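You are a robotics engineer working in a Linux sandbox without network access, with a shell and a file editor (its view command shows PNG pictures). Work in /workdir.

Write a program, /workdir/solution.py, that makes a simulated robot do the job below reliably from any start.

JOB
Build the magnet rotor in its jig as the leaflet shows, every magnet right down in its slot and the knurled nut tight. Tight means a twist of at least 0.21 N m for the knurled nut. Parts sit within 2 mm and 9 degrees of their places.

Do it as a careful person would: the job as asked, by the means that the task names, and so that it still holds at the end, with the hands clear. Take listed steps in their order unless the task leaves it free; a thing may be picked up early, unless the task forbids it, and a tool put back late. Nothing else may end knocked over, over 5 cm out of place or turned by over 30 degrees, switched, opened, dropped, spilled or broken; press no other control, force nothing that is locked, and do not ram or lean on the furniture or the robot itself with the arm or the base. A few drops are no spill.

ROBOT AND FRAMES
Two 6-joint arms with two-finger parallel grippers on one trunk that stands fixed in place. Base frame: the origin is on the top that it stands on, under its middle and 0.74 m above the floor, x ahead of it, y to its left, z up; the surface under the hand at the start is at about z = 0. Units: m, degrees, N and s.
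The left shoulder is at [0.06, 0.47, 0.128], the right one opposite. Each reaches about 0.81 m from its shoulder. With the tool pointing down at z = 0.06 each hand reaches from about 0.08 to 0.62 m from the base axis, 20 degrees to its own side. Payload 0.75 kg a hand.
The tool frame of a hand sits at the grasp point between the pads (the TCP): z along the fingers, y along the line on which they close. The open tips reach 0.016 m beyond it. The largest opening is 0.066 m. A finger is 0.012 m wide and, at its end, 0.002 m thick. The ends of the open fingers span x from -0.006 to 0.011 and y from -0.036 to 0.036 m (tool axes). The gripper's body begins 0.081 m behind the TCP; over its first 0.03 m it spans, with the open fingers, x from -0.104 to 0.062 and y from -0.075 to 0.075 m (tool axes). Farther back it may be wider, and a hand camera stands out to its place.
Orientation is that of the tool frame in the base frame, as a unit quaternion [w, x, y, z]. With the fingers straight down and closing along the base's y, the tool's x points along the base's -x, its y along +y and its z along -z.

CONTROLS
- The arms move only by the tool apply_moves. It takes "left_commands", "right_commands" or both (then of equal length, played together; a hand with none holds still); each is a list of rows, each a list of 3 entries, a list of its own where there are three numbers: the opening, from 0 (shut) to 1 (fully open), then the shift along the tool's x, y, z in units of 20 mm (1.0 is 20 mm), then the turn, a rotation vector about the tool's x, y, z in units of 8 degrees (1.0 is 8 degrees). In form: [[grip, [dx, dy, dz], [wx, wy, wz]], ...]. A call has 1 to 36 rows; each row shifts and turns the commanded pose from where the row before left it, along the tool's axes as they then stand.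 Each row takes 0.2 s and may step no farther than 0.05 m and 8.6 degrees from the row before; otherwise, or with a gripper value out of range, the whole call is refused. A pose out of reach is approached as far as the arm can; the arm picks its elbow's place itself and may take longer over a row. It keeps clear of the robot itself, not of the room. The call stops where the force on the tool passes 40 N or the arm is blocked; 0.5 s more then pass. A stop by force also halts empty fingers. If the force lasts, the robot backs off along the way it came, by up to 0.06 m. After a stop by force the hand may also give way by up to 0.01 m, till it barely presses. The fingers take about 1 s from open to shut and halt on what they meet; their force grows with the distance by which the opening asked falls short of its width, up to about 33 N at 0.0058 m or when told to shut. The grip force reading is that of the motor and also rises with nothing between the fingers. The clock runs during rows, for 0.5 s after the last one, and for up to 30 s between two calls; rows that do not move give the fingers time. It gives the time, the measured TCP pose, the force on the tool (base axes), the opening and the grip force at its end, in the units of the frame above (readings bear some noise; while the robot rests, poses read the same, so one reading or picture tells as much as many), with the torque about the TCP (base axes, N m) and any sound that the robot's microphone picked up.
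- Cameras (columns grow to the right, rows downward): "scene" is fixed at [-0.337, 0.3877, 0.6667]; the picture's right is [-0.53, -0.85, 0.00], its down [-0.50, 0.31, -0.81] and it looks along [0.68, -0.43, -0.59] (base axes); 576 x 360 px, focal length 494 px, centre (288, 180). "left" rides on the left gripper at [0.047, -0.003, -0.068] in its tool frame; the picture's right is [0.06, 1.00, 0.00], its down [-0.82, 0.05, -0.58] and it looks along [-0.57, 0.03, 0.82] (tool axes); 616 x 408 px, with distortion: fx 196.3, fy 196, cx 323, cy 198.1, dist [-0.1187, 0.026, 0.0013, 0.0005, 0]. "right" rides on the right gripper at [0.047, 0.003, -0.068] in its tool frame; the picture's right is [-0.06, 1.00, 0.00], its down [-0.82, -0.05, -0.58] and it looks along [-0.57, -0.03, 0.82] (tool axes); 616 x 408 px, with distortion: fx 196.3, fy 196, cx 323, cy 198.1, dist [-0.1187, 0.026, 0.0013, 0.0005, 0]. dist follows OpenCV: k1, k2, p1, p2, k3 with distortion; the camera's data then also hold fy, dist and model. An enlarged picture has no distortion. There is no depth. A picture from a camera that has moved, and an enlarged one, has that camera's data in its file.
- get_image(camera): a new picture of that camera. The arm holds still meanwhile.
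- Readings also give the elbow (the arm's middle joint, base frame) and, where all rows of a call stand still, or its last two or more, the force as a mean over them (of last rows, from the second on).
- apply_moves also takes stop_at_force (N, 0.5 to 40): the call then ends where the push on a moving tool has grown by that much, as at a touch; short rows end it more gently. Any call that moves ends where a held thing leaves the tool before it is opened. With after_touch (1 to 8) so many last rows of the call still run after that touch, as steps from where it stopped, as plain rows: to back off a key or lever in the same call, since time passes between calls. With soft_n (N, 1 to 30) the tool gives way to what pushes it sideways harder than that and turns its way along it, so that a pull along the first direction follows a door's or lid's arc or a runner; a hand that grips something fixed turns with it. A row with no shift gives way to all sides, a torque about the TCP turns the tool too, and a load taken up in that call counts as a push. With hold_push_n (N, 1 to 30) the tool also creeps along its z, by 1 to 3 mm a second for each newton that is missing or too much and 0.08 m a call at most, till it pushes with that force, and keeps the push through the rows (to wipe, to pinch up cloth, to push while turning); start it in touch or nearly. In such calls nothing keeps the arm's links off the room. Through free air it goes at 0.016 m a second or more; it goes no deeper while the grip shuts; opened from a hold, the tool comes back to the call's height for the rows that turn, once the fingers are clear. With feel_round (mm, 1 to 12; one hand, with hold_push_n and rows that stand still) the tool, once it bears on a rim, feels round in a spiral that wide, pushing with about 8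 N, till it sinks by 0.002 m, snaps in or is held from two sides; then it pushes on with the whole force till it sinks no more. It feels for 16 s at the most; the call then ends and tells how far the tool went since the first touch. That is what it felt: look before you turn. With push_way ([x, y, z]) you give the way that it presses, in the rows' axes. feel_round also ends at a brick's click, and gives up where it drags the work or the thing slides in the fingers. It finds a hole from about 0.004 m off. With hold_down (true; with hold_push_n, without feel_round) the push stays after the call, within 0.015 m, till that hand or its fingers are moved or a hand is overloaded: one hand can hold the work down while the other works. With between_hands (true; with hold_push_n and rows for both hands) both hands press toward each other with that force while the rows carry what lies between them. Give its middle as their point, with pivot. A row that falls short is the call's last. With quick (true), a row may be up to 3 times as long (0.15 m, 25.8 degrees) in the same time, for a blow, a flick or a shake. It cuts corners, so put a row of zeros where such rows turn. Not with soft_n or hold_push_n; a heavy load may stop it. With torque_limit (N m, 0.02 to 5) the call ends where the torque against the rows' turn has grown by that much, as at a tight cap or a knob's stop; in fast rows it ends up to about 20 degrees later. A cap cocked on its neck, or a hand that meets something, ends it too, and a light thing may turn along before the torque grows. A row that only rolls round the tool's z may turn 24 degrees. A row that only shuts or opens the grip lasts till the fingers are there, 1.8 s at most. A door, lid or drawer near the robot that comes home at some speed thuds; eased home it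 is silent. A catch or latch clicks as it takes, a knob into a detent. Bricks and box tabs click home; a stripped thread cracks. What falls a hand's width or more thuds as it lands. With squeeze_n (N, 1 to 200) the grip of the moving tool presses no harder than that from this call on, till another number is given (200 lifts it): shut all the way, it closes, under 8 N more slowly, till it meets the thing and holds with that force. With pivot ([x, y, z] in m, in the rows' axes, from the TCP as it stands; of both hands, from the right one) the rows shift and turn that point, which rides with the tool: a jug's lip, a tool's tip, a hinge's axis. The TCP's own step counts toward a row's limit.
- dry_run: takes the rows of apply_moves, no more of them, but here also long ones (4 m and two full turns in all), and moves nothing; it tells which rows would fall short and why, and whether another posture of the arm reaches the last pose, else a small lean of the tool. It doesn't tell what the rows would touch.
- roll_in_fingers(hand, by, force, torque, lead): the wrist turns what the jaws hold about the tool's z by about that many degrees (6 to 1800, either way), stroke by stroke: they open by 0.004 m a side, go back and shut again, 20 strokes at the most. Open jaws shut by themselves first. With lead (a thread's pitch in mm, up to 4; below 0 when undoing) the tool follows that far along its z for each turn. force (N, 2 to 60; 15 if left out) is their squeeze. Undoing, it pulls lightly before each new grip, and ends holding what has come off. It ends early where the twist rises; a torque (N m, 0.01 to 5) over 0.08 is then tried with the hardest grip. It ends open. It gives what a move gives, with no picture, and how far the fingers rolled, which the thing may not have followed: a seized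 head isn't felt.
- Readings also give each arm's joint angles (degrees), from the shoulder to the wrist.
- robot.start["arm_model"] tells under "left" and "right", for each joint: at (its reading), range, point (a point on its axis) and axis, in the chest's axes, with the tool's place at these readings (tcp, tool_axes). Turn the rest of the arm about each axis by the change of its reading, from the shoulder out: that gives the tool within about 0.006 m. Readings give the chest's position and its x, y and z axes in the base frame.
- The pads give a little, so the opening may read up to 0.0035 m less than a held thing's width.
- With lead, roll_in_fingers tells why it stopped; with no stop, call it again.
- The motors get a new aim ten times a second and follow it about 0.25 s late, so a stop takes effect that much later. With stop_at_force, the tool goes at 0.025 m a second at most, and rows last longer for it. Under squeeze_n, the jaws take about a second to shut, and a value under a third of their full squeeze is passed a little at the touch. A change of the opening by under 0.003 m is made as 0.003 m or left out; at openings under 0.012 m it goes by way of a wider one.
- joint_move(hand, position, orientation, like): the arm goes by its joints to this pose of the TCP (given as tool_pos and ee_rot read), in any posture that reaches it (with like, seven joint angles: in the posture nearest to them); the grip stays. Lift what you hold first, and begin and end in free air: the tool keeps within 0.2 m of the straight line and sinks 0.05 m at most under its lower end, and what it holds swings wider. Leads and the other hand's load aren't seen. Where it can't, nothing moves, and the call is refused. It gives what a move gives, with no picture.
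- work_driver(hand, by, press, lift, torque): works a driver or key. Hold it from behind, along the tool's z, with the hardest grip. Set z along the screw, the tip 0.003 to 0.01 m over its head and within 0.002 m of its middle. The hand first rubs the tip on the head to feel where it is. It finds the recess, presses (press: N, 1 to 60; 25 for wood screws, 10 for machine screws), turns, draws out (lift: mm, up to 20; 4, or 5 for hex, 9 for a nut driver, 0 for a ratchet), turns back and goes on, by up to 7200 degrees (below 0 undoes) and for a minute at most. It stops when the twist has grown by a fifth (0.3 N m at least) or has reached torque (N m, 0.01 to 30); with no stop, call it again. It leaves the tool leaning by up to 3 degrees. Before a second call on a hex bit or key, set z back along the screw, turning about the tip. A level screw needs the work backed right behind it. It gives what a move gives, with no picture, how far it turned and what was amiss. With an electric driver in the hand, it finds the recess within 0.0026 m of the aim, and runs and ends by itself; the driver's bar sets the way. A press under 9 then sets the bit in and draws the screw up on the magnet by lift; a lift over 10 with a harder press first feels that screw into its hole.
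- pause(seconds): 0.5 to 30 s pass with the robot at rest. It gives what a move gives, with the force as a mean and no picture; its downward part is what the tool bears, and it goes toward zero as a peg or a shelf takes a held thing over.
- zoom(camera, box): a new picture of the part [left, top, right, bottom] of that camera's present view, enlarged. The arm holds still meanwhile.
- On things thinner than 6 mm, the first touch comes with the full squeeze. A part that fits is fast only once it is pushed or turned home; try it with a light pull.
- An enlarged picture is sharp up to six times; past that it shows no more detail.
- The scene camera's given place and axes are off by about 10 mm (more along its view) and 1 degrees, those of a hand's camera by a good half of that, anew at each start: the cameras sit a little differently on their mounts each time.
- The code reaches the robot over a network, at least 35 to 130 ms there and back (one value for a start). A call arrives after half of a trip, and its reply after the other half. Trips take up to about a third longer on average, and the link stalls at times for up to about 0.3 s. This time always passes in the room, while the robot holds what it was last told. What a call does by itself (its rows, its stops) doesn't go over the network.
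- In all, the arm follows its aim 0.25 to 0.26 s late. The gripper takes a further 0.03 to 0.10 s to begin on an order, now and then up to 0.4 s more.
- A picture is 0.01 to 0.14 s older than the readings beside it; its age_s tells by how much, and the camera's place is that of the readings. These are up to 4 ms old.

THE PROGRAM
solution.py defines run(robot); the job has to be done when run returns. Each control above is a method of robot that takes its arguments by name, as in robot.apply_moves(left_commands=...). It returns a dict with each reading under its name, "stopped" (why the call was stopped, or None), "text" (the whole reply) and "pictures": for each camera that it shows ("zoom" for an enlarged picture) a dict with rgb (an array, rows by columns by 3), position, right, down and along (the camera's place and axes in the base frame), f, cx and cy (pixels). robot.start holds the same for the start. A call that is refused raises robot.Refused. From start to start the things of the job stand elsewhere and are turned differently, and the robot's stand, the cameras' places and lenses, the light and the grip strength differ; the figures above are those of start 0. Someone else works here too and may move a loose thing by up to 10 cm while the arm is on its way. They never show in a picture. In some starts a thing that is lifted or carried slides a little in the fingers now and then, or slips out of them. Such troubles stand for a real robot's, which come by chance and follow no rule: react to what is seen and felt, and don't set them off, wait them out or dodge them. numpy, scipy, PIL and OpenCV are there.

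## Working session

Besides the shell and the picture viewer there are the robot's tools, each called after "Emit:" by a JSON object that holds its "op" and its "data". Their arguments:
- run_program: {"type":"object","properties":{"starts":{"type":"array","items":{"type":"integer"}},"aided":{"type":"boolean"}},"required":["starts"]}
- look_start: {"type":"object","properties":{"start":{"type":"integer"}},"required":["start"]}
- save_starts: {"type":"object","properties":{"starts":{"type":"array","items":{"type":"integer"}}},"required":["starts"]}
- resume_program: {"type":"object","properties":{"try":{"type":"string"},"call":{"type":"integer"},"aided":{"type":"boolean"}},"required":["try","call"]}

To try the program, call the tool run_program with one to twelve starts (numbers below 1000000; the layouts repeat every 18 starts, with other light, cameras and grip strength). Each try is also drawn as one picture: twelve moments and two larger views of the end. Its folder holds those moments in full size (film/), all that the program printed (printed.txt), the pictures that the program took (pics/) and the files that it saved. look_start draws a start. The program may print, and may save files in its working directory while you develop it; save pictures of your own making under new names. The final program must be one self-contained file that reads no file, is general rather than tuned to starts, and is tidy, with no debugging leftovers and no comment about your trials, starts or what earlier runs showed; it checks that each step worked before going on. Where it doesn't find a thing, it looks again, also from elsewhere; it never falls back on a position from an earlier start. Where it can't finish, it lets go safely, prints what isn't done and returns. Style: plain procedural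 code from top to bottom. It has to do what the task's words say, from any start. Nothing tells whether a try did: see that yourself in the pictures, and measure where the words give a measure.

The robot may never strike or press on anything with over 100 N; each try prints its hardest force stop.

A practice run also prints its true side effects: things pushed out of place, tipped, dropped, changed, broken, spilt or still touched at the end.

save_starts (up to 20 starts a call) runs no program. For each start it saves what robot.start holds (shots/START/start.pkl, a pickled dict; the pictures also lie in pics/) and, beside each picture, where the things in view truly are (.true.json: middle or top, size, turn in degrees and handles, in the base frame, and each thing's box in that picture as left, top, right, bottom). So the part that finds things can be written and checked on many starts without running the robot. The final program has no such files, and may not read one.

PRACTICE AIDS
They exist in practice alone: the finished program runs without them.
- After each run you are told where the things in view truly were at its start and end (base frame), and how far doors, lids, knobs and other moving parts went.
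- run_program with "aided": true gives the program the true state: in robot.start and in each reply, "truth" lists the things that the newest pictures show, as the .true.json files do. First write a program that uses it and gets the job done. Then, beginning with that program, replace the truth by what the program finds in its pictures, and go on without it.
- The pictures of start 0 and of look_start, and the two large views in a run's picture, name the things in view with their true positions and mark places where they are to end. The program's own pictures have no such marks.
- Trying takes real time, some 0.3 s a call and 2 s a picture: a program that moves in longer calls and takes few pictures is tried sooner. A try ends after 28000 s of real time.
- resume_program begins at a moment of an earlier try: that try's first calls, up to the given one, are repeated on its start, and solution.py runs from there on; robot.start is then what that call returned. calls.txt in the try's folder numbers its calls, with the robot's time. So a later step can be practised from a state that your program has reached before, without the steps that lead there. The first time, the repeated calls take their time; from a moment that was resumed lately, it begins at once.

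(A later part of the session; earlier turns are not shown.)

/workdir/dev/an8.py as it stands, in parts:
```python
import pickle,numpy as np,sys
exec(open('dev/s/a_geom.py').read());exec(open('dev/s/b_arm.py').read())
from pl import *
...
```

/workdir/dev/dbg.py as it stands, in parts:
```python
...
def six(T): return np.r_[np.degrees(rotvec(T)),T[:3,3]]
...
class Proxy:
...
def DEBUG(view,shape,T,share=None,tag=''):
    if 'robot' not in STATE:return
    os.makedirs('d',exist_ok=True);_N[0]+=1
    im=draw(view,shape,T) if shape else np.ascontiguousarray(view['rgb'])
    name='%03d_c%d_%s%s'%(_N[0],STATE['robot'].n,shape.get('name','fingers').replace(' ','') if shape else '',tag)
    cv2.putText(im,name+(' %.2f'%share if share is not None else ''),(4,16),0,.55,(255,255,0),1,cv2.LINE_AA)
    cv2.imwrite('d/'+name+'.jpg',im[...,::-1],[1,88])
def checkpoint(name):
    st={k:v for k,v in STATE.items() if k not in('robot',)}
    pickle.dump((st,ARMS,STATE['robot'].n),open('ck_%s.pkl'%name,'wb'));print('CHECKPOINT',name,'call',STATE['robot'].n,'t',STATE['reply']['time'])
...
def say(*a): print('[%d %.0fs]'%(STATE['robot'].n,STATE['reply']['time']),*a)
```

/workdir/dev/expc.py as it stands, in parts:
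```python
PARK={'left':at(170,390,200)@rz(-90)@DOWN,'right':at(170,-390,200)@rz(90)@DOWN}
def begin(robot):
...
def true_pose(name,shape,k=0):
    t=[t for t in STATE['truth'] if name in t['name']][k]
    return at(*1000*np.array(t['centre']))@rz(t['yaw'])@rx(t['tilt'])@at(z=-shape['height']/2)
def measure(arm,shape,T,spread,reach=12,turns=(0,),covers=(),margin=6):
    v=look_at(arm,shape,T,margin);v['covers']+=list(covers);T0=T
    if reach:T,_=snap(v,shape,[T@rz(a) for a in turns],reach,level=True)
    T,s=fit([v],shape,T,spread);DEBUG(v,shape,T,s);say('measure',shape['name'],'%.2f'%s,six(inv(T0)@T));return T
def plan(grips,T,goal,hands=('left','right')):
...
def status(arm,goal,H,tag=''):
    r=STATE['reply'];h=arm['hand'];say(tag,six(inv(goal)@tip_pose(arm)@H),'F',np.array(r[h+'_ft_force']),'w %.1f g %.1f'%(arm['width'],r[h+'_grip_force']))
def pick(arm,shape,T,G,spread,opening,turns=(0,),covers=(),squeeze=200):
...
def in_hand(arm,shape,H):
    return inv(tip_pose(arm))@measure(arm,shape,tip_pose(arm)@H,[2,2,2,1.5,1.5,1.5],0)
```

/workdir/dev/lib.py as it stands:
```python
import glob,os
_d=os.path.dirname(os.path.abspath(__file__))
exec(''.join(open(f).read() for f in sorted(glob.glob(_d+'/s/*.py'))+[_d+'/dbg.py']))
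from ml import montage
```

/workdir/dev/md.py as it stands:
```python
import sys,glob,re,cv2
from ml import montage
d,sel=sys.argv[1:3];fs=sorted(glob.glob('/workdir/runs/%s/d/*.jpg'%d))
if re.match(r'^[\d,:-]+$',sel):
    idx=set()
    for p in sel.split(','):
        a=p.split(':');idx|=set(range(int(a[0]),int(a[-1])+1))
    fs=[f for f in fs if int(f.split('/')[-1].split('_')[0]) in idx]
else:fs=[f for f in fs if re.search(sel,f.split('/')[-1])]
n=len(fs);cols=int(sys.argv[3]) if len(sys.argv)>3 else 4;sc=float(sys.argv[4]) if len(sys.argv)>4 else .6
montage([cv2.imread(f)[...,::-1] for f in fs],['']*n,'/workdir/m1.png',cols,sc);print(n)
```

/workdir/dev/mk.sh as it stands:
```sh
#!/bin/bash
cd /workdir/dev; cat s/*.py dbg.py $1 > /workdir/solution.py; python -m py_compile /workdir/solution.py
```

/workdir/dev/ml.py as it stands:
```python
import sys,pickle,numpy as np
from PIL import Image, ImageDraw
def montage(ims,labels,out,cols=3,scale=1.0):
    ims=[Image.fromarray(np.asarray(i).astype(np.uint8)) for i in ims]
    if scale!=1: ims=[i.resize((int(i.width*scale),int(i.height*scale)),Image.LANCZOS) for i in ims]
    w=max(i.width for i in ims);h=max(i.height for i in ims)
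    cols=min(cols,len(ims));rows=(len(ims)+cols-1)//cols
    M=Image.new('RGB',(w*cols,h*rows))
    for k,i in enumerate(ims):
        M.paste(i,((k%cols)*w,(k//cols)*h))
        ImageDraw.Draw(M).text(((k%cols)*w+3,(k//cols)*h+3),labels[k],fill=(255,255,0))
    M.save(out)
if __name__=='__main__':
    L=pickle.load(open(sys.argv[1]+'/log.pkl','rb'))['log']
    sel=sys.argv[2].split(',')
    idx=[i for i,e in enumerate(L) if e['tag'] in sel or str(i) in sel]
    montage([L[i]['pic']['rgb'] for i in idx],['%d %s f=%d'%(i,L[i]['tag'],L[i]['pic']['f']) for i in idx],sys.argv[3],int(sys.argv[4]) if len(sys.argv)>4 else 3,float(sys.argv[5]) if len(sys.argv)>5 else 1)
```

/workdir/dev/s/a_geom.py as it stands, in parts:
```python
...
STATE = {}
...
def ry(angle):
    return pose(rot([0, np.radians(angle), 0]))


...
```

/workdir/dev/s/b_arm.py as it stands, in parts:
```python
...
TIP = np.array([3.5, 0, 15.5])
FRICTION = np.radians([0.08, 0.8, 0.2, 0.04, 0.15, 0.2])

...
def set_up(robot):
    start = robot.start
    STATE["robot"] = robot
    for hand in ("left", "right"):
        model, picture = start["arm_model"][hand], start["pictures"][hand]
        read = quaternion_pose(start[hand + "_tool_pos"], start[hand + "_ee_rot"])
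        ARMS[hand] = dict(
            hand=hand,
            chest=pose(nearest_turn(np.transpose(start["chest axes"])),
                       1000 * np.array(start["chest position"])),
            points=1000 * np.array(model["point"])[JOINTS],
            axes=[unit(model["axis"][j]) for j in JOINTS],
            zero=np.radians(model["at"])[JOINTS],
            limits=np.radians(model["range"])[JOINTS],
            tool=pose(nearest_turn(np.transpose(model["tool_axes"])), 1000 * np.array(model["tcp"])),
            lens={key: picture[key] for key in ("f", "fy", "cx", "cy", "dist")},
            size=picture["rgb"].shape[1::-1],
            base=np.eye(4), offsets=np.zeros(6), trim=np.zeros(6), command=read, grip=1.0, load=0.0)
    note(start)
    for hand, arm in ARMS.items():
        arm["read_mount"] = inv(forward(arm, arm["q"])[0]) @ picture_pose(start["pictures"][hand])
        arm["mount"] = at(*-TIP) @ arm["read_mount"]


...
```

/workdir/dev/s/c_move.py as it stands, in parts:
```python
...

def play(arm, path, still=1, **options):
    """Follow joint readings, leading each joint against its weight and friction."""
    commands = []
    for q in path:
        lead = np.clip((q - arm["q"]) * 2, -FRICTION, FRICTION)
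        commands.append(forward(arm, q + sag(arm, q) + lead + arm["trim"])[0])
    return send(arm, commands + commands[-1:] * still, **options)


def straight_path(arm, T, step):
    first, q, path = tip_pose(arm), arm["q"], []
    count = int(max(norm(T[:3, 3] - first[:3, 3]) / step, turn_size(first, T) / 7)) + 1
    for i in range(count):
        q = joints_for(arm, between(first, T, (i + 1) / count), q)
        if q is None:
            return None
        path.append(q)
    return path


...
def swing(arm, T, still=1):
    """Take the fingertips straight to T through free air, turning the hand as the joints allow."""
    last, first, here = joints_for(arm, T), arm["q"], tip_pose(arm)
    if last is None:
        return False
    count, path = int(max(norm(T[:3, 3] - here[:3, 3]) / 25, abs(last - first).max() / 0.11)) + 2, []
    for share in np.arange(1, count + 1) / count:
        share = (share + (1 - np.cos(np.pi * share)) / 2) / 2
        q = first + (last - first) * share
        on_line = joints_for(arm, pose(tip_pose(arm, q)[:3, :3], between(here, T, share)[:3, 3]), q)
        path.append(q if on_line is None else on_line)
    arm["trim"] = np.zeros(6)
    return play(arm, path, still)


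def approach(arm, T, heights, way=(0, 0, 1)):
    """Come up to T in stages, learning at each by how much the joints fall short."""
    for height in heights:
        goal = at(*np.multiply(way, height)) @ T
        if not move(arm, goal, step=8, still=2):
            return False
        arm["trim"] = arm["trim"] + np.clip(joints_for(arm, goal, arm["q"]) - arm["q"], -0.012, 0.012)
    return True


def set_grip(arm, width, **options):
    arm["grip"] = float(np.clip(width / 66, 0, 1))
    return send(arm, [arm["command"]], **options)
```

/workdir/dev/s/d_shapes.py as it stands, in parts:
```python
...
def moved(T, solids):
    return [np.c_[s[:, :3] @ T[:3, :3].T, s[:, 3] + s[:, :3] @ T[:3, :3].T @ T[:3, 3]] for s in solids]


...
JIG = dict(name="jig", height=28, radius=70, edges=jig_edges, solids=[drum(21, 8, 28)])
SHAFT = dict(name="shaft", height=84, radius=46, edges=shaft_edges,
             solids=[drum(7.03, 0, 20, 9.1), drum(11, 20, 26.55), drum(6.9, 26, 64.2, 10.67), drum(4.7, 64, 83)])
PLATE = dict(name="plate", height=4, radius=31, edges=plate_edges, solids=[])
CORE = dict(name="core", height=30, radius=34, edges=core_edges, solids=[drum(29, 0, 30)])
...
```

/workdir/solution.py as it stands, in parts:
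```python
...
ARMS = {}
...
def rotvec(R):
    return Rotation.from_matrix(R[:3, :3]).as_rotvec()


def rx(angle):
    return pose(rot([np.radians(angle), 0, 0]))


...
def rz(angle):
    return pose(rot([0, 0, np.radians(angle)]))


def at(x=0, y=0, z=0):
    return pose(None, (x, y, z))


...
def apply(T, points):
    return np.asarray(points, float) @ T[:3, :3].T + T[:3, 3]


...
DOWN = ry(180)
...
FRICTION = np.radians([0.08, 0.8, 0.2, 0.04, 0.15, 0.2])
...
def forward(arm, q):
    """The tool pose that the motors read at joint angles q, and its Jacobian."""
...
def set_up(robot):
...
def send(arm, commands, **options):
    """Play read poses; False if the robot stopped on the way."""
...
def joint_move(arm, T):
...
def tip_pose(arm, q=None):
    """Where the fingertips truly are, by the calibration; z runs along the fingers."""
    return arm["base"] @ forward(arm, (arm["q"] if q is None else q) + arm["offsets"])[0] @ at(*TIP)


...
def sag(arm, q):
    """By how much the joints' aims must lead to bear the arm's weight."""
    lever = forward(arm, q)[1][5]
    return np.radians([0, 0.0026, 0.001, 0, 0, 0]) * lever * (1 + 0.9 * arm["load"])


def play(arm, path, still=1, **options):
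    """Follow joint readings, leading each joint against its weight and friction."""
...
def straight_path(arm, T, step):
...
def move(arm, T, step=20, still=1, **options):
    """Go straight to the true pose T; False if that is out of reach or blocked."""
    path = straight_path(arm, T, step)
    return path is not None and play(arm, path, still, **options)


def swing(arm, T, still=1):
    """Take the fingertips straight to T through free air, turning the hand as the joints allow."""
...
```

Emit:
{"op": "run_program", "data": {"starts": [0,3], "aided": true}}

```text
start 0: the program ran to its end; ended at 182 s after 97 calls; force stops 0; side effects: none; picture: runs/015_start0/film.png
truly, at the start (base frame, m): rotor shaft middle [0.216, -0.08, 0.042], turned -101.0 degrees; brass end plate middle [0.35, 0.309, 0.018], turned -90.0 degrees; brass end plate middle [0.35, 0.221, 0.018], turned -90.0 degrees; slotted rotor core middle [0.436, 0.269, 0.015], turned -115.0 degrees; wide magnet middle [0.343, -0.109, 0.019], turned -90.0 degrees; wide magnet middle [0.343, -0.153, 0.019], turned -90.0 degrees; wide magnet middle [0.343, -0.197, 0.019], turned -90.0 degrees; wide magnet middle [0.343, -0.241, 0.019], turned -90.0 degrees; narrow magnet middle [0.283, -0.109, 0.019], turned -90.0 degrees; narrow magnet middle [0.283, -0.153, 0.019], turned -90.0 degrees; narrow magnet middle [0.283, -0.197, 0.019], turned -90.0 degrees; narrow magnet middle [0.283, -0.241, 0.019], turned -90.0 degrees; knurled nut middle [0.266, 0.314, 0.008], turned 48.0 degrees; leaflet middle [0.552, -0.047, 0.133], turned -74.0 degrees
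truly, at the end (base frame, m): rotor shaft middle [0.285, 0.05, 0.05], turned -90.0 degrees; brass end plate middle [0.35, 0.309, 0.018], turned -90.0 degrees; brass end plate middle [0.35, 0.221, 0.018], turned -90.0 degrees; slotted rotor core middle [0.436, 0.269, 0.015], turned -115.0 degrees; wide magnet middle [0.343, -0.109, 0.019], turned -90.0 degrees; wide magnet middle [0.343, -0.153, 0.019], turned -90.0 degrees; wide magnet middle [0.343, -0.197, 0.019], turned -90.0 degrees; wide magnet middle [0.343, -0.241, 0.019], turned -90.0 degrees; narrow magnet middle [0.283, -0.109, 0.019], turned -90.0 degrees; narrow magnet middle [0.283, -0.153, 0.019], turned -90.0 degrees; narrow magnet middle [0.283, -0.197, 0.019], turned -90.0 degrees; narrow magnet middle [0.283, -0.241, 0.019], turned -90.0 degrees; knurled nut middle [0.266, 0.314, 0.008], turned 48.0 degrees; leaflet middle [0.552, -0.047, 0.133], turned -74.0 degrees
11 0.794008597389014
11 0.9269767812875074
[62 136s] jig [  0.00   0.00 -89.47 283.74  49.22   0.00]
[  0.00  -0.66  -0.22   2.56   1.54  -6.14] [ -0.15   0.68   1.12   8.28  -0.09  -0.81]
[  0.00  -0.01   0.03  -2.42  -1.07   1.83] [ -0.28  -0.06   1.31 -10.60  -3.09  -3.10]
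CHECKPOINT cal call 62 t 136.4
[62 136s] right 0.5 [-179.32   0.00  15.69   0.00   0.00  42.00]
[67 144s] measure shaft 0.83 [ -0.15   0.21  -0.24   0.40   1.97  -0.57]
[69 146s] measure shaft 0.85 [ -0.05   0.13   0.66   0.31  -0.00   0.15]
[70 148s] to grasp [ -0.02   0.34  -0.27   3.03   0.98  14.27] F [  0.90   1.70   2.80] w 35.0 g 0.0
[71 150s] to grasp [ -0.18  -0.39  -0.17   2.93   0.30   4.54] F [ -1.60  -5.90   1.80] w 35.0 g 0.1
[72 151s] to grasp [ -0.08   0.19  -0.06  -1.39  -0.47   0.23] F [  0.30  -0.90   3.30] w 35.0 g 0.0
[74 153s] shut [ -0.06   0.32  -0.03  -1.96  -0.75   0.03] F [ -0.60  -1.40   6.90] w 9.8 g 32.8
[76 157s] lifted [ -0.08  -2.17  -0.17   6.04  -1.07  34.55] F [ -0.40   0.80  -7.20] w 9.8 g 33.7
[77 157s] measure shaft 0.86 [ -0.80   0.04  -0.93  -0.39   1.06   0.18]
[82 164s] measure shaft 0.93 [  0.02  -0.07   0.58   0.15  -0.27  -0.18]
[83 164s] measure jig 0.98 [ -0.15   0.14  -0.03  -0.42   1.95  -0.21]
CHECKPOINT shaft call 83 t 164.0
[84 166s] h 29 [  0.07   0.11  -0.21  -0.35  -1.05  31.84] F [  5.30  10.80   1.00] w 9.8 g 33.1
[85 167s] h 25 [  0.23   0.27   0.33  -0.70   0.60  27.64] F [ -2.60  -4.70   0.30] w 9.8 g 32.9
[86 168s] h 22 [  0.03   0.24  -0.33  -0.91   0.17  24.22] F [  0.80   1.70   3.50] w 9.8 g 33.7
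[87 169s] h 19 [  0.08   0.26   0.15  -0.21  -0.37  17.13] F [  4.30   8.20   3.20] w 9.8 g 32.7
[88 171s] h 16 [  0.08   0.18  -0.19  -0.01  -0.38  16.84] F [ -1.30  -2.90  -0.80] w 9.8 g 32.5
[89 172s] h 12 [  0.10   0.19   0.24  -0.40  -0.47  11.43] F [  0.80   2.90   2.60] w 9.8 g 33.5
[90 174s] h 8 [  0.11   0.09  -0.22  -0.08  -0.58   8.55] F [  1.50   3.40   2.70] w 9.8 g 32.8
[91 175s] h 4 [  0.20   0.19   0.18  -0.07  -0.10   5.06] F [ -1.80  -1.60   1.30] w 9.8 g 33.1
[92 176s] h 0 [  0.01   0.34  -0.03  -0.27  -0.52  -0.18] F [  1.50   3.20   9.10] w 9.8 g 33.5
[93 178s] h -3 [ -0.03   0.37  -0.04  -0.29  -0.56  -0.19] F [  1.80   1.40  10.40] w 9.8 g 33.0
[94 178s] measure shaft 0.80 [  0.34   0.16  -0.31  -0.20   0.84  -0.04]
[97 182s] measure shaft 0.94 [ -0.08   0.52  -0.06  -0.39  -0.12   0.53]

start 3: the program ran to its end; ended at 177 s after 97 calls; force stops 0; side effects: none; picture: runs/015_start3/film.png
truly, at the start (base frame, m): rotor shaft middle [0.422, 0.081, 0.042], turned 126.0 degrees; brass end plate middle [0.35, 0.359, 0.018], turned -90.0 degrees; brass end plate middle [0.35, 0.271, 0.018], turned -90.0 degrees; slotted rotor core middle [0.069, 0.273, 0.015], turned 5.0 degrees; wide magnet middle [0.343, -0.059, 0.019], turned -90.0 degrees; wide magnet middle [0.343, -0.103, 0.019], turned -90.0 degrees; wide magnet middle [0.343, -0.147, 0.019], turned -90.0 degrees; wide magnet middle [0.343, -0.191, 0.019], turned -90.0 degrees; narrow magnet middle [0.283, -0.059, 0.019], turned -90.0 degrees; narrow magnet middle [0.283, -0.103, 0.019], turned -90.0 degrees; narrow magnet middle [0.283, -0.147, 0.019], turned -90.0 degrees; narrow magnet middle [0.283, -0.191, 0.019], turned -90.0 degrees; knurled nut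 middle [0.228, 0.188, 0.008], turned -144.0 degrees; leaflet middle [0.607, 0.118, 0.133], turned -92.0 degrees
truly, at the end (base frame, m): rotor shaft middle [0.285, 0.1, 0.05], turned 91.0 degrees; brass end plate middle [0.35, 0.359, 0.018], turned -90.0 degrees; brass end plate middle [0.35, 0.271, 0.018], turned -90.0 degrees; slotted rotor core middle [0.069, 0.273, 0.015], turned 5.0 degrees; wide magnet middle [0.343, -0.059, 0.019], turned -90.0 degrees; wide magnet middle [0.343, -0.103, 0.019], turned -90.0 degrees; wide magnet middle [0.343, -0.147, 0.019], turned -90.0 degrees; wide magnet middle [0.343, -0.191, 0.019], turned -90.0 degrees; narrow magnet middle [0.283, -0.059, 0.019], turned -90.0 degrees; narrow magnet middle [0.283, -0.103, 0.019], turned -90.0 degrees; narrow magnet middle [0.283, -0.147, 0.019], turned -90.0 degrees; narrow magnet middle [0.283, -0.191, 0.019], turned -90.0 degrees; knurled nut middle [0.228, 0.188, 0.008], turned -144.0 degrees; leaflet middle [0.607, 0.118, 0.133], turned -92.0 degrees
11 0.8860954173736857
11 0.7146545704136655
[62 132s] jig [  0.00   0.00 -89.92 270.99 100.41   0.00]
[  0.00  -1.14  -0.21  -0.66   4.12   1.77] [  0.82   0.66  -0.62  -6.04   3.54  -7.26]
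[  0.00  -0.45   0.16   1.23   2.20   1.04] [ -0.36   0.03  -0.13   1.05  -2.04  -3.62]
CHECKPOINT cal call 62 t 132.1
[62 132s] left 1.0 [-177.27   0.00  31.26   0.00   0.00  42.00]
[67 141s] measure shaft 0.82 [  0.01   0.08  -1.57   8.17  11.91   0.22]
[69 142s] measure shaft 0.85 [ -0.10   0.03   1.39  -0.01  -0.32  -0.07]
[70 145s] to grasp [  0.06  -0.11  -0.11   6.18   0.20  14.42] F [ -4.00   4.00   0.40] w 35.0 g 0.1
[71 146s] to grasp [  0.12  -0.32  -0.07   2.89   0.75   4.35] F [ -6.00   6.90   1.10] w 35.0 g 0.1
[72 147s] to grasp [ -0.04   0.67   0.37  -2.21  -0.46   2.37] F [ -1.60   2.60   2.30] w 35.0 g 0.2
[74 149s] shut [  0.01   0.66   0.39  -2.27  -0.32   1.86] F [ -3.00   3.50   4.40] w 9.8 g 32.7
[76 152s] lifted [  0.15  -3.26  -0.17   8.83   0.38  27.04] F [ -0.60   0.70  -5.70] w 9.8 g 31.8
[77 152s] measure shaft 0.97 [  0.23  -0.09   0.45  -0.52  -0.27  -0.13]
[82 159s] measure shaft 0.94 [ -0.16  -0.06  -0.18   0.25  -0.47   0.17]
[83 159s] measure jig 1.00 [ -0.07   0.16   0.06  -0.85   0.22   0.07]
CHECKPOINT shaft call 83 t 159.3
[84 161s] h 29 [ -0.27  -0.03   0.29   0.51  -0.61  28.19] F [  1.10  -0.40   2.30] w 9.8 g 31.8
[85 162s] h 25 [  0.34   0.35  -0.07  -1.16   1.87  23.99] F [ -1.80   1.20   2.00] w 9.8 g 32.1
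[86 163s] h 22 [  0.35   0.31   0.11  -0.27   0.70  23.69] F [ -0.40   0.10   2.10] w 9.8 g 31.7
[87 164s] h 19 [ -0.03  -0.00   0.06  -0.33  -0.85  19.07] F [ -0.40   0.10   4.10] w 9.8 g 31.5
[88 166s] h 16 [ -0.33   0.31   0.10  -1.62  -0.65  18.59] F [  0.10  -1.90  10.90] w 9.8 g 32.1
[89 168s] h 12 [ -0.15  -0.08   0.11  -1.52  -0.26  12.98] F [ -0.80  -2.50   2.90] w 9.8 g 32.2
[90 169s] h 8 [ -0.25  -0.07   0.15  -1.55  -0.55  11.36] F [ -0.50  -2.90   3.60] w 9.8 g 31.8
[91 170s] h 4 [ -0.31  -0.02   0.12  -1.45  -0.13   4.87] F [  0.00  -2.20   3.30] w 9.8 g 31.9
[92 172s] h 0 [ -0.32  -0.00   0.08  -1.22  -0.20   3.07] F [ -1.70  -0.20   7.40] w 9.8 g 31.7
[93 173s] h -3 [ -0.30   0.06   0.13  -1.37  -0.32   0.18] F [ -1.70   0.60   8.40] w 9.8 g 31.7
[94 173s] measure shaft 0.84 [  0.00  -0.76   0.42   0.83   0.02   0.13]
[97 176s] measure shaft 0.79 [ -0.02   0.32   0.61  -0.17  -0.14  -0.12]
```

```bash
cd /workdir/dev
cat > exp13.py <<'EOF'
def play2(arm,path,still=1,learn=0,ramp=.002,**options):
    start,commands=arm['q'],[]
    for q in path:
        way=np.clip((q-start)/ramp,-1,1);up,down=arm['lead']
        commands.append(forward(arm,q+sag(arm,q)+(up+down)/2+way*(up-down)/2)[0])
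    ok=send(arm,commands+commands[-1:]*still,**options)
    m=(abs(q-start)>2*ramp)
    for j in np.flatnonzero(m):arm['lead'][int(way[j]<0),j]+=learn*np.clip(q[j]-arm['q'][j],-.01,.01)
    return ok
def run(robot):
    set_up(Proxy(robot));rs=np.random.RandomState(int(ARMS['left']['read'][0,3]))
    L,R=ARMS['left'],ARMS['right']
    joint_move(R,at(200,-330,200)@DOWN);joint_move(L,at(200,330,200)@DOWN)
    for arm,sg,R0 in((L,1,rz(90)),(R,-1,rx(25)@rz(90))):
        arm['lead']=np.array([FRICTION,-FRICTION]);E={0:[],1:[],2:[],3:[]}
        for k in range(20):
            T=at(rs.uniform(200,285),rs.uniform(40,100),105)@R0@DOWN;mode=k%4;e=[]
            assert swing(arm,at(0,0,60)@T)
            for h in (30,15,8,4,0):
                G=at(z=h)@T;p=straight_path(arm,G,8 if h>10 else 3)
                if mode==0:play(arm,p,2)
                else:play2(arm,p,(2,0,2)[mode-1],.6,(.002,.002,.005)[mode-1])
                D=tip_pose(arm);e.append(np.r_[apply(D,[0,0,20])-apply(G,[0,0,20]),np.degrees(rotvec(D@inv(G)))])
            E[mode].append(e)
        for m in E:
            e=np.array(E[m])[1:,2:].reshape(-1,6);print(arm['hand'],m,'mean',e.mean(0),'sd',e.std(0))
        print(np.degrees(arm['lead']))
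        swing(arm,at(200,330*sg,200)@DOWN)
EOF
./mk.sh exp13.py
```

```text
(no output)
```

Emit:
{"op": "run_program", "data": {"starts": [8,13]}}

```text
start 8: the program ran to its end; ended at 370 s after 244 calls; force stops 0; side effects: none; picture: runs/016_start8/film.png
truly, at the start (base frame, m): rotor shaft middle [0.365, -0.015, 0.042], turned -88.0 degrees; brass end plate middle [0.35, 0.309, 0.018], turned -90.0 degrees; brass end plate middle [0.35, 0.221, 0.018], turned -90.0 degrees; slotted rotor core middle [0.168, 0.063, 0.015], turned 110.0 degrees; wide magnet middle [0.343, -0.109, 0.019], turned -90.0 degrees; wide magnet middle [0.343, -0.153, 0.019], turned -90.0 degrees; wide magnet middle [0.343, -0.197, 0.019], turned -90.0 degrees; wide magnet middle [0.343, -0.241, 0.019], turned -90.0 degrees; narrow magnet middle [0.283, -0.109, 0.019], turned -90.0 degrees; narrow magnet middle [0.283, -0.153, 0.019], turned -90.0 degrees; narrow magnet middle [0.283, -0.197, 0.019], turned -90.0 degrees; narrow magnet middle [0.283, -0.241, 0.019], turned -90.0 degrees; knurled nut middle [0.267, 0.338, 0.008], turned 112.0 degrees; leaflet middle [0.606, -0.039, 0.133], turned -85.0 degrees
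truly, at the end (base frame, m): rotor shaft middle [0.365, -0.015, 0.042], turned -88.0 degrees; brass end plate middle [0.35, 0.309, 0.018], turned -90.0 degrees; brass end plate middle [0.35, 0.221, 0.018], turned -90.0 degrees; slotted rotor core middle [0.168, 0.063, 0.015], turned 110.0 degrees; wide magnet middle [0.343, -0.109, 0.019], turned -90.0 degrees; wide magnet middle [0.343, -0.153, 0.019], turned -90.0 degrees; wide magnet middle [0.343, -0.197, 0.019], turned -90.0 degrees; wide magnet middle [0.343, -0.241, 0.019], turned -90.0 degrees; narrow magnet middle [0.283, -0.109, 0.019], turned -90.0 degrees; narrow magnet middle [0.283, -0.153, 0.019], turned -90.0 degrees; narrow magnet middle [0.283, -0.197, 0.019], turned -90.0 degrees; narrow magnet middle [0.283, -0.241, 0.019], turned -90.0 degrees; knurled nut middle [0.267, 0.338, 0.008], turned 112.0 degrees
left 0 mean [  0.06  -0.54   1.79  -0.28  -0.19  -0.02] sd [  0.38   0.28   0.41   0.13   0.09   0.10]
left 1 mean [ -0.15  -0.00   0.04  -0.02  -0.05  -0.06] sd [  0.56   0.42   0.58   0.12   0.10   0.12]
left 2 mean [  0.15   0.07  -0.16   0.05   0.00  -0.01] sd [  0.46   0.56   0.59   0.15   0.08   0.12]
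left 3 mean [ -0.24  -0.03   0.06  -0.02  -0.01  -0.03] sd [  0.41   0.38   1.25   0.09   0.13   0.09]
[[  0.08   1.09   0.36   0.04   0.15   0.22]
 [ -0.16  -0.80  -0.20  -0.04  -0.16  -0.31]]
right 0 mean [  0.49   0.02   4.20   0.37  -0.34   0.03] sd [  0.66   0.50   0.50   0.06   0.08   0.14]
right 1 mean [  0.13   0.08   0.06   0.00   0.02  -0.09] sd [  0.33   0.40   1.12   0.12   0.10   0.10]
right 2 mean [ -0.34   0.14   0.05  -0.02  -0.02   0.10] sd [  0.63   0.55   0.57   0.12   0.13   0.24]
right 3 mean [  0.20   0.13   0.42   0.08  -0.04  -0.08] sd [  0.56   0.67   1.59   0.20   0.20   0.16]
[[  0.08   1.26  -0.04   0.03   0.15   0.33]
 [ -0.08  -0.80  -0.20  -0.05   0.09  -0.19]]

start 13: the program ran to its end; ended at 373 s after 244 calls; force stops 0; side effects: none; picture: runs/016_start13/film.png
truly, at the start (base frame, m): rotor shaft middle [0.364, 0.124, 0.042], turned 0.0 degrees; brass end plate middle [0.35, 0.309, 0.018], turned -90.0 degrees; brass end plate middle [0.35, 0.221, 0.018], turned -90.0 degrees; slotted rotor core middle [0.142, 0.34, 0.015], turned -144.0 degrees; wide magnet middle [0.343, -0.109, 0.019], turned -90.0 degrees; wide magnet middle [0.343, -0.153, 0.019], turned -90.0 degrees; wide magnet middle [0.343, -0.197, 0.019], turned -90.0 degrees; wide magnet middle [0.343, -0.241, 0.019], turned -90.0 degrees; narrow magnet middle [0.283, -0.109, 0.019], turned -90.0 degrees; narrow magnet middle [0.283, -0.153, 0.019], turned -90.0 degrees; narrow magnet middle [0.283, -0.197, 0.019], turned -90.0 degrees; narrow magnet middle [0.283, -0.241, 0.019], turned -90.0 degrees; knurled nut middle [0.203, 0.115, 0.008], turned -24.0 degrees; leaflet middle [0.547, 0.04, 0.133], turned -85.0 degrees
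truly, at the end (base frame, m): rotor shaft middle [0.364, 0.124, 0.042], turned 0.0 degrees; brass end plate middle [0.35, 0.309, 0.018], turned -90.0 degrees; brass end plate middle [0.35, 0.221, 0.018], turned -90.0 degrees; slotted rotor core middle [0.142, 0.34, 0.015], turned -144.0 degrees; wide magnet middle [0.343, -0.109, 0.019], turned -90.0 degrees; wide magnet middle [0.343, -0.153, 0.019], turned -90.0 degrees; wide magnet middle [0.343, -0.197, 0.019], turned -90.0 degrees; wide magnet middle [0.343, -0.241, 0.019], turned -90.0 degrees; narrow magnet middle [0.283, -0.109, 0.019], turned -90.0 degrees; narrow magnet middle [0.283, -0.153, 0.019], turned -90.0 degrees; narrow magnet middle [0.283, -0.197, 0.019], turned -90.0 degrees; narrow magnet middle [0.283, -0.241, 0.019], turned -90.0 degrees; knurled nut middle [0.203, 0.115, 0.008], turned -24.0 degrees
left 0 mean [  0.16  -1.09   1.57  -0.34  -0.10   0.01] sd [  0.31   0.42   0.99   0.11   0.06   0.11]
left 1 mean [ -0.44  -0.04   0.16  -0.04   0.03   0.00] sd [  0.37   0.46   1.00   0.16   0.04   0.08]
left 2 mean [  0.00   0.01   0.05  -0.03  -0.03   0.00] sd [  0.39   0.70   0.93   0.12   0.11   0.09]
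left 3 mean [ -0.18   0.01   0.23  -0.05  -0.00   0.06] sd [  0.53   0.71   1.24   0.19   0.11   0.16]
[[  0.08   0.88   0.42   0.04   0.15   0.27]
 [ -0.19  -0.80  -0.20  -0.04  -0.09  -0.27]]
right 0 mean [  0.64   0.44   3.85   0.38  -0.31  -0.06] sd [  0.28   0.43   0.82   0.10   0.08   0.09]
right 1 mean [ -0.07  -0.06  -0.33  -0.07  -0.01  -0.01] sd [  0.59   0.57   1.11   0.19   0.16   0.18]
right 2 mean [  0.40  -0.04   0.06   0.12  -0.05  -0.14] sd [  0.49   0.48   1.59   0.14   0.14   0.22]
right 3 mean [  0.24   0.06   0.94   0.14  -0.04  -0.04] sd [  0.39   0.57   1.27   0.17   0.10   0.15]
[[  0.08   1.17   0.25   0.22   0.27   0.26]
 [ -0.08  -0.80  -0.45  -0.04  -0.08  -0.20]]
```

```bash
cd /workdir/dev/s; python - <<'EOF'
s=open('c_move.py').read()
old=s[s.index('def play('):s.index('def straight_path')]
new='''def play(arm, path, still=1, learn=0.0, **options):
    """Follow joint readings, leading each joint against its weight and friction."""
    start, (up, down), commands = arm["q"], arm["lead"], []
    for q in path:
        way = np.clip((q - start) / 0.002, -1, 1)
        commands.append(forward(arm, q + sag(arm, q) + (up + down) / 2 + way * (up - down) / 2)[0])
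    done = send(arm, commands + commands[-1:] * still, **options)
    for joint in np.flatnonzero(done & (abs(q - start) > 0.004)):
        arm["lead"][int(way[joint] < 0), joint] += learn * np.clip(q[joint] - arm["q"][joint], -0.008, 0.008)
    return done


'''
s=s.replace(old,new).replace('''    arm["trim"] = np.zeros(6)
''','')
old=s[s.index('def approach('):s.index('def set_grip')]
new='''def approach(arm, T, distances, way=(0, 0, 1)):
    """Come up to T in stages through free air, learning at each by how much the joints fall short."""
    return all(move(arm, at(*np.multiply(way, distance)) @ T, step=4 + distance / 3, still=2, learn=0.5)
               for distance in distances)


'''
s=s.replace(old,new)
open('c_move.py','w').write(s)
s=open('b_arm.py').read()
s=s.replace("trim=np.zeros(6), ","lead=np.array([FRICTION, -FRICTION]),\n            ").replace("[0.08, 0.8, 0.2, 0.04, 0.15, 0.2]","[0.1, 1.0, 0.3, 0.04, 0.15, 0.24]")
open('b_arm.py','w').write(s)
EOF
cd ..; cat >> expc.py <<'EOF'
def choose(grips,T,goals,hands=('left','right')):
    c,arm,G,goal=min([(*b,g) for g in goals for b in[plan(grips,T,g,hands)] if b],key=lambda b:b[0]);say(arm['hand'],c,six(G));return arm,G,goal
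def carry(arm,T,z=135):
    move(arm,at(z=max(0,z-tip_pose(arm)[2,3]))@tip_pose(arm));assert swing(arm,at(z=max(0,z-T[2,3]))@T)
def lower(arm,goal,H,hs):
    for h in hs:move(arm,at(z=h)@goal@inv(H),step=3,still=1);status(arm,goal,H,'h %d'%h)
def release(arm,w,back=70):
    set_grip(arm,w);arm['load']=0;move(arm,tip_pose(arm)@at(z=-15),step=5,still=0);move(arm,at(z=back-15)@tip_pose(arm),still=2)
def do_shaft():
    jig=STATE['jig'];T=true_pose('shaft',SHAFT);goal=jig@at(z=8)
    grips=[(at(z=42)@rz(y)@ry(t)@DOWN,abs(t)/20) for y in(0,180) for t in(-30,-20,-10,0,10,20,30)]
    arm,G,goal=choose(grips,T,(goal,goal@rz(180)))
    H=pick(arm,SHAFT,T,G,[.3,.3,10,20,20,1.5],35,turns=(-4,0,4))
    carry(arm,at(z=70)@goal@inv(H));approach(arm,goal@inv(H),(50,35))
    H=in_hand(arm,SHAFT,H);j=measure(arm,JIG,jig,[.2,.2,.2,2,2,2],0,covers=moved(tip_pose(arm)@H,SHAFT['solids']),margin=-15);goal=j@inv(jig)@goal
    approach(arm,goal@inv(H),(28,23));lower(arm,goal,H,(16,8,-3));release(arm,30)
    STATE['shaft']=measure(arm,SHAFT,goal,[1,1,2,3,3,10],0)
    if arm['hand']=='right':carry(arm,PARK['right'])
    checkpoint('shaft')
def thread_on(arm,shape,H,z):
    jig=STATE['jig'];goal=tip_pose(arm)@H
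def do_plate(k,z):
    jig=STATE['jig'];T=true_pose('plate',PLATE,k);T=at(*T[:3,3])@rz(-90)
    grips=[(at(z=-1)@rz(y)@DOWN,0) for y in(0,180)]
    arm,G,goal=choose(grips,T,[jig@at(z=z)@rz(a) for a in(0,180)],['left'])
    H=pick(arm,PLATE,T,G,[.3,.3,.01,20,20,1.5],66)
    carry(arm,at(z=120-z)@goal@inv(H));approach(arm,goal@inv(H),(108-z,100-z))
    H=in_hand(arm,PLATE,H)
    approach(arm,goal@inv(H),(95-z,));lower(arm,goal,H,[h-z for h in(88,78,74,68,60,45) if h>z+3]+[-2]);release(arm,66,110-z)
    measure(arm,PLATE,goal,[2,2,.1,3,3,10],0);checkpoint('plate%d'%k)
def do_core():
    jig=STATE['jig'];T=true_pose('core',CORE);z=39.5
    grips=[(at(z=20)@rz(y)@DOWN,0) for y in(0,90,180,270)]
    arm,G,goal=choose(grips,T,[jig@at(z=z)@rz(a) for a in(0,180)],['left'])
    H=pick(arm,CORE,T,G,[.3,.3,10,20,20,1.5],66,turns=(-4,0,4))
    carry(arm,at(z=125-z)@goal@inv(H));approach(arm,goal@inv(H),(110-z,100-z))
    H=in_hand(arm,CORE,H)
    approach(arm,goal@inv(H),(95-z,));lower(arm,goal,H,[h-z for h in(88,78,74,70,66,60,45) if h>z+3]+[-2]);H=in_hand(arm,CORE,H);release(arm,66,70)
    STATE['core']=measure(arm,CORE,goal,[2,2,5,3,3,10],0);checkpoint('core')
EOF
cat expc.py > exp14.py; cat >> exp14.py <<'EOF'
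def run(robot):
    begin(robot);do_shaft();do_plate(1,35.5);do_core()
EOF
./mk.sh exp14.py
```

```text
(no output)
```

Emit:
{"op": "run_program", "data": {"starts": [0,3], "aided": true}}

```text
start 0: the program ran to its end; ended at 267 s after 160 calls; force stops 0; side effects: none; picture: runs/017_start0/film.png
truly, at the start (base frame, m): rotor shaft middle [0.216, -0.08, 0.042], turned -101.0 degrees; brass end plate middle [0.35, 0.309, 0.018], turned -90.0 degrees; brass end plate middle [0.35, 0.221, 0.018], turned -90.0 degrees; slotted rotor core middle [0.436, 0.269, 0.015], turned -115.0 degrees; wide magnet middle [0.343, -0.109, 0.019], turned -90.0 degrees; wide magnet middle [0.343, -0.153, 0.019], turned -90.0 degrees; wide magnet middle [0.343, -0.197, 0.019], turned -90.0 degrees; wide magnet middle [0.343, -0.241, 0.019], turned -90.0 degrees; narrow magnet middle [0.283, -0.109, 0.019], turned -90.0 degrees; narrow magnet middle [0.283, -0.153, 0.019], turned -90.0 degrees; narrow magnet middle [0.283, -0.197, 0.019], turned -90.0 degrees; narrow magnet middle [0.283, -0.241, 0.019], turned -90.0 degrees; knurled nut middle [0.266, 0.314, 0.008], turned 48.0 degrees; leaflet middle [0.552, -0.047, 0.133], turned -74.0 degrees
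truly, at the end (base frame, m): rotor shaft middle [0.285, 0.05, 0.05], turned -92.0 degrees; brass end plate middle [0.35, 0.309, 0.018], turned -90.0 degrees; brass end plate middle [0.285, 0.05, 0.038], turned -89.0 degrees; slotted rotor core middle [0.285, 0.05, 0.055], turned -90.0 degrees; wide magnet middle [0.343, -0.109, 0.019], turned -90.0 degrees; wide magnet middle [0.343, -0.153, 0.019], turned -90.0 degrees; wide magnet middle [0.343, -0.197, 0.019], turned -90.0 degrees; wide magnet middle [0.343, -0.241, 0.019], turned -90.0 degrees; narrow magnet middle [0.283, -0.109, 0.019], turned -90.0 degrees; narrow magnet middle [0.283, -0.153, 0.019], turned -90.0 degrees; narrow magnet middle [0.283, -0.197, 0.019], turned -90.0 degrees; narrow magnet middle [0.283, -0.241, 0.019], turned -90.0 degrees; knurled nut middle [0.266, 0.314, 0.008], turned 48.0 degrees; leaflet middle [0.552, -0.047, 0.133], turned -74.0 degrees
13  41.87] F [  0.90  -2.50   2.60] w 57.1 g 32.8
[118 212s] h 38 [  0.07  -0.16  -0.06  -0.54  -0.43  38.36] F [ -0.40  -2.10   2.80] w 57.1 g 32.4
[119 214s] h 32 [  0.08  -0.10  -0.11  -0.07   0.38  31.76] F [ -1.40   3.00   0.40] w 57.1 g 32.8
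[120 215s] h 24 [  0.09  -0.04  -0.11   0.27   0.49  24.47] F [  0.80  -2.90   3.40] w 57.1 g 32.4
[121 217s] h 9 [  0.02  -0.08   0.00   0.16   0.39   9.97] F [  2.40  -1.20   2.70] w 57.1 g 32.7
[122 219s] h -2 [  0.30  -0.45   0.08   0.61   0.41   0.81] F [  2.60  -4.10   3.30] w 57.1 g 33.2
[126 223s] measure plate 0.89 [ -0.84   0.40  -0.00   0.02   0.26  -0.19]
CHECKPOINT plate1 call 126 t 222.6
[126 223s] left 3.2403197746158297 [  0.00 180.00   0.00   0.00   0.00  20.00]
[131 230s] measure core 1.00 [ -0.08   0.05   0.34   0.66  -1.79  -0.52]
[133 232s] measure core 0.99 [ -0.02   0.02   0.03   0.02   0.17  -0.23]
[134 233s] to grasp [  0.04   0.12  -0.30   0.18  -0.64  14.28] F [  2.30  -1.20   3.20] w 66.1 g 0.1
[135 235s] to grasp [  0.32   0.08   0.01   0.19  -0.74   6.66] F [  2.10  -1.40   3.60] w 66.1 g 0.1
[136 236s] to grasp [ -0.09   0.15   0.02  -0.04  -0.52  -0.12] F [ -4.80   1.50   1.80] w 66.1 g 0.1
[138 239s] shut [ -0.10   0.16   0.02  -0.17  -0.02  -0.22] F [ -3.90   0.40   4.90] w 57.4 g 32.8
[140 242s] lifted [ -1.18  -0.09  -0.30  -0.07  -4.00  42.05] F [  0.60   0.70  -9.80] w 57.4 g 32.8
[141 242s] measure core 0.98 [ -0.08  -0.06  -1.43  -0.15   0.47  -3.00]
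[146 250s] measure core 0.98 [ -0.15   0.01  -0.03  -0.17  -0.24   0.08]
[148 252s] h 48 [  0.06  -0.09  -0.05   0.26  -0.07  49.25] F [  0.30  -1.80  -0.20] w 57.4 g 32.6
[149 254s] h 38 [  0.09  -0.11   0.06   0.07   0.52  39.83] F [  0.00  -0.50  -0.50] w 57.4 g 32.5
[150 255s] h 34 [  0.08  -0.10   0.07  -0.38   0.42  36.22] F [  0.50  -1.20   0.20] w 57.4 g 32.3
[151 257s] h 30 [  0.08  -0.15   0.14  -0.08   0.32  31.33] F [  1.10  -1.60   0.00] w 57.4 g 32.9
[152 258s] h 26 [  0.18  -0.29   0.01  -0.05   0.40  27.20] F [  0.90  -2.20  -0.40] w 57.4 g 33.3
[153 259s] h 20 [  0.05  -0.04   0.01   0.05   0.21  21.54] F [ -0.70  -0.10  -0.60] w 57.4 g 32.9
[154 261s] h 5 [  0.07  -0.12  -0.00  -0.04   0.43   6.92] F [  2.00  -2.20  -0.80] w 57.4 g 32.7
[155 263s] h -2 [  0.05  -0.11   0.03   0.04   0.53   0.12] F [  1.10  -1.60   5.40] w 57.4 g 32.3
[156 263s] measure core 0.88 [  0.00   0.24  -0.00  -0.01   0.03   0.12]
[160 267s] measure core 0.93 [ -0.34   0.38  -0.05  -0.55   0.09   0.24]
CHECKPOINT core call 160 t 266.9

start 3: the program ran to its end; ended at 262 s after 159 calls; force stops 0; side effects: none; picture: runs/017_start3/film.png
truly, at the start (base frame, m): rotor shaft middle [0.422, 0.081, 0.042], turned 126.0 degrees; brass end plate middle [0.35, 0.359, 0.018], turned -90.0 degrees; brass end plate middle [0.35, 0.271, 0.018], turned -90.0 degrees; slotted rotor core middle [0.069, 0.273, 0.015], turned 5.0 degrees; wide magnet middle [0.343, -0.059, 0.019], turned -90.0 degrees; wide magnet middle [0.343, -0.103, 0.019], turned -90.0 degrees; wide magnet middle [0.343, -0.147, 0.019], turned -90.0 degrees; wide magnet middle [0.343, -0.191, 0.019], turned -90.0 degrees; narrow magnet middle [0.283, -0.059, 0.019], turned -90.0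 degrees; narrow magnet middle [0.283, -0.103, 0.019], turned -90.0 degrees; narrow magnet middle [0.283, -0.147, 0.019], turned -90.0 degrees; narrow magnet middle [0.283, -0.191, 0.019], turned -90.0 degrees; knurled nut middle [0.228, 0.188, 0.008], turned -144.0 degrees; leaflet middle [0.607, 0.118, 0.133], turned -92.0 degrees
truly, at the end (base frame, m): rotor shaft middle [0.285, 0.1, 0.05], turned 90.0 degrees; brass end plate middle [0.35, 0.359, 0.018], turned -90.0 degrees; brass end plate middle [0.285, 0.1, 0.038], turned -90.0 degrees; slotted rotor core middle [0.285, 0.1, 0.055], turned -90.0 degrees; wide magnet middle [0.343, -0.059, 0.019], turned -90.0 degrees; wide magnet middle [0.343, -0.103, 0.019], turned -90.0 degrees; wide magnet middle [0.343, -0.147, 0.019], turned -90.0 degrees; wide magnet middle [0.343, -0.191, 0.019], turned -90.0 degrees; narrow magnet middle [0.283, -0.059, 0.019], turned -90.0 degrees; narrow magnet middle [0.283, -0.103, 0.019], turned -90.0 degrees; narrow magnet middle [0.283, -0.147, 0.019], turned -90.0 degrees; narrow magnet middle [0.283, -0.191, 0.019], turned -90.0 degrees; knurled nut middle [0.228, 0.188, 0.008], turned -144.0 degrees; leaflet middle [0.607, 0.118, 0.133], turned -92.0 degrees
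10  -0.12  -0.36  42.76] F [ -0.20  -0.90   2.50] w 57.1 g 31.6
[116 200s] h 38 [ -0.04  -0.09   0.44  -0.13  -0.38  38.37] F [  1.60  -0.40   2.80] w 57.1 g 32.0
[117 201s] h 32 [  0.15   0.09   0.10  -0.07  -0.36  32.50] F [ -0.40   1.70   2.40] w 57.1 g 32.0
[118 202s] h 24 [  0.04  -0.09  -0.45  -0.05  -0.12  25.04] F [  0.90  -1.80   2.60] w 57.1 g 31.4
[119 204s] h 9 [ -0.00  -0.08   0.40   0.24  -0.04  10.24] F [  1.70  -1.50   1.90] w 57.1 g 32.3
[120 206s] h -2 [  0.15  -0.36  -0.20   0.28   0.20  -0.47] F [  0.80  -2.10   9.20] w 57.1 g 31.9
[124 210s] measure plate 0.77 [ -0.74   1.93  -0.00  -0.16   0.15   0.46]
CHECKPOINT plate1 call 124 t 210.2
[124 210s] left 0.0 [-180.00   0.00   0.00   0.00   0.00  20.00]
[129 218s] measure core 0.95 [  0.05   0.09   0.61 -11.86   0.81  -0.02]
[131 220s] measure core 0.98 [  0.00   0.04   0.02  -0.41   0.24   0.27]
[132 221s] to grasp [  0.15   0.20  -0.51   0.07  -0.05  15.37] F [ -0.10   0.20   3.50] w 66.1 g 0.1
[133 222s] to grasp [  0.14   0.16  -0.04  -0.41   0.03   5.84] F [ -0.20  -1.30   3.90] w 66.1 g 0.1
[134 224s] to grasp [  0.09   0.18  -0.06  -0.49   0.25  -0.19] F [ -0.40  -0.60   4.80] w 66.1 g 0.1
[136 226s] shut [  0.03   0.18  -0.05  -0.40   0.20  -0.40] F [ -0.70   0.90  12.20] w 57.4 g 31.9
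[138 230s] lifted [ -0.17  -0.16   0.05  -0.46   1.43  50.11] F [  0.00  -2.00 -10.10] w 57.4 g 31.6
[139 230s] measure core 0.99 [ -0.01   0.06   0.03   0.09  -0.38  -0.40]
[145 245s] measure core 0.99 [  0.10  -0.26  -0.08   0.46   0.54   0.20]
[147 248s] h 48 [  0.02  -0.13  -0.05   0.10  -0.65  47.86] F [ -0.60   2.30  -4.20] w 57.4 g 31.9
[148 249s] h 38 [  0.31  -0.17  -0.08  -0.31   0.42  39.23] F [  0.70   0.00   0.40] w 57.4 g 31.6
[149 250s] h 34 [ -0.09   0.04  -0.06   0.30  -0.54  33.39] F [  0.70  -2.30  -0.90] w 57.4 g 32.5
[150 252s] h 30 [  0.14  -0.11  -0.14   0.02   0.49  30.65] F [  0.70  -1.90  -0.30] w 57.4 g 32.0
[151 253s] h 26 [  0.24  -0.09   0.23   0.10  -0.10  27.53] F [  0.40   0.10  -1.30] w 57.4 g 32.3
[152 254s] h 20 [  0.13  -0.08  -0.14  -0.15  -0.31  21.34] F [  0.40  -1.40  -1.10] w 57.4 g 31.9
[153 256s] h 5 [  0.17  -0.09   0.13   0.25  -0.09   6.12] F [  0.60  -0.90  -0.70] w 57.4 g 32.5
[154 258s] h -2 [  0.19  -0.17  -0.17   0.35   0.07   0.50] F [  0.60  -1.50  10.20] w 57.4 g 32.2
[155 258s] measure core 0.93 [ -0.04   0.16   0.04  -0.04  -0.31  -0.03]
[159 261s] measure core 0.94 [ -0.08  -0.18  -0.14   0.55  -0.24   0.81]
CHECKPOINT core call 159 t 261.4
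```

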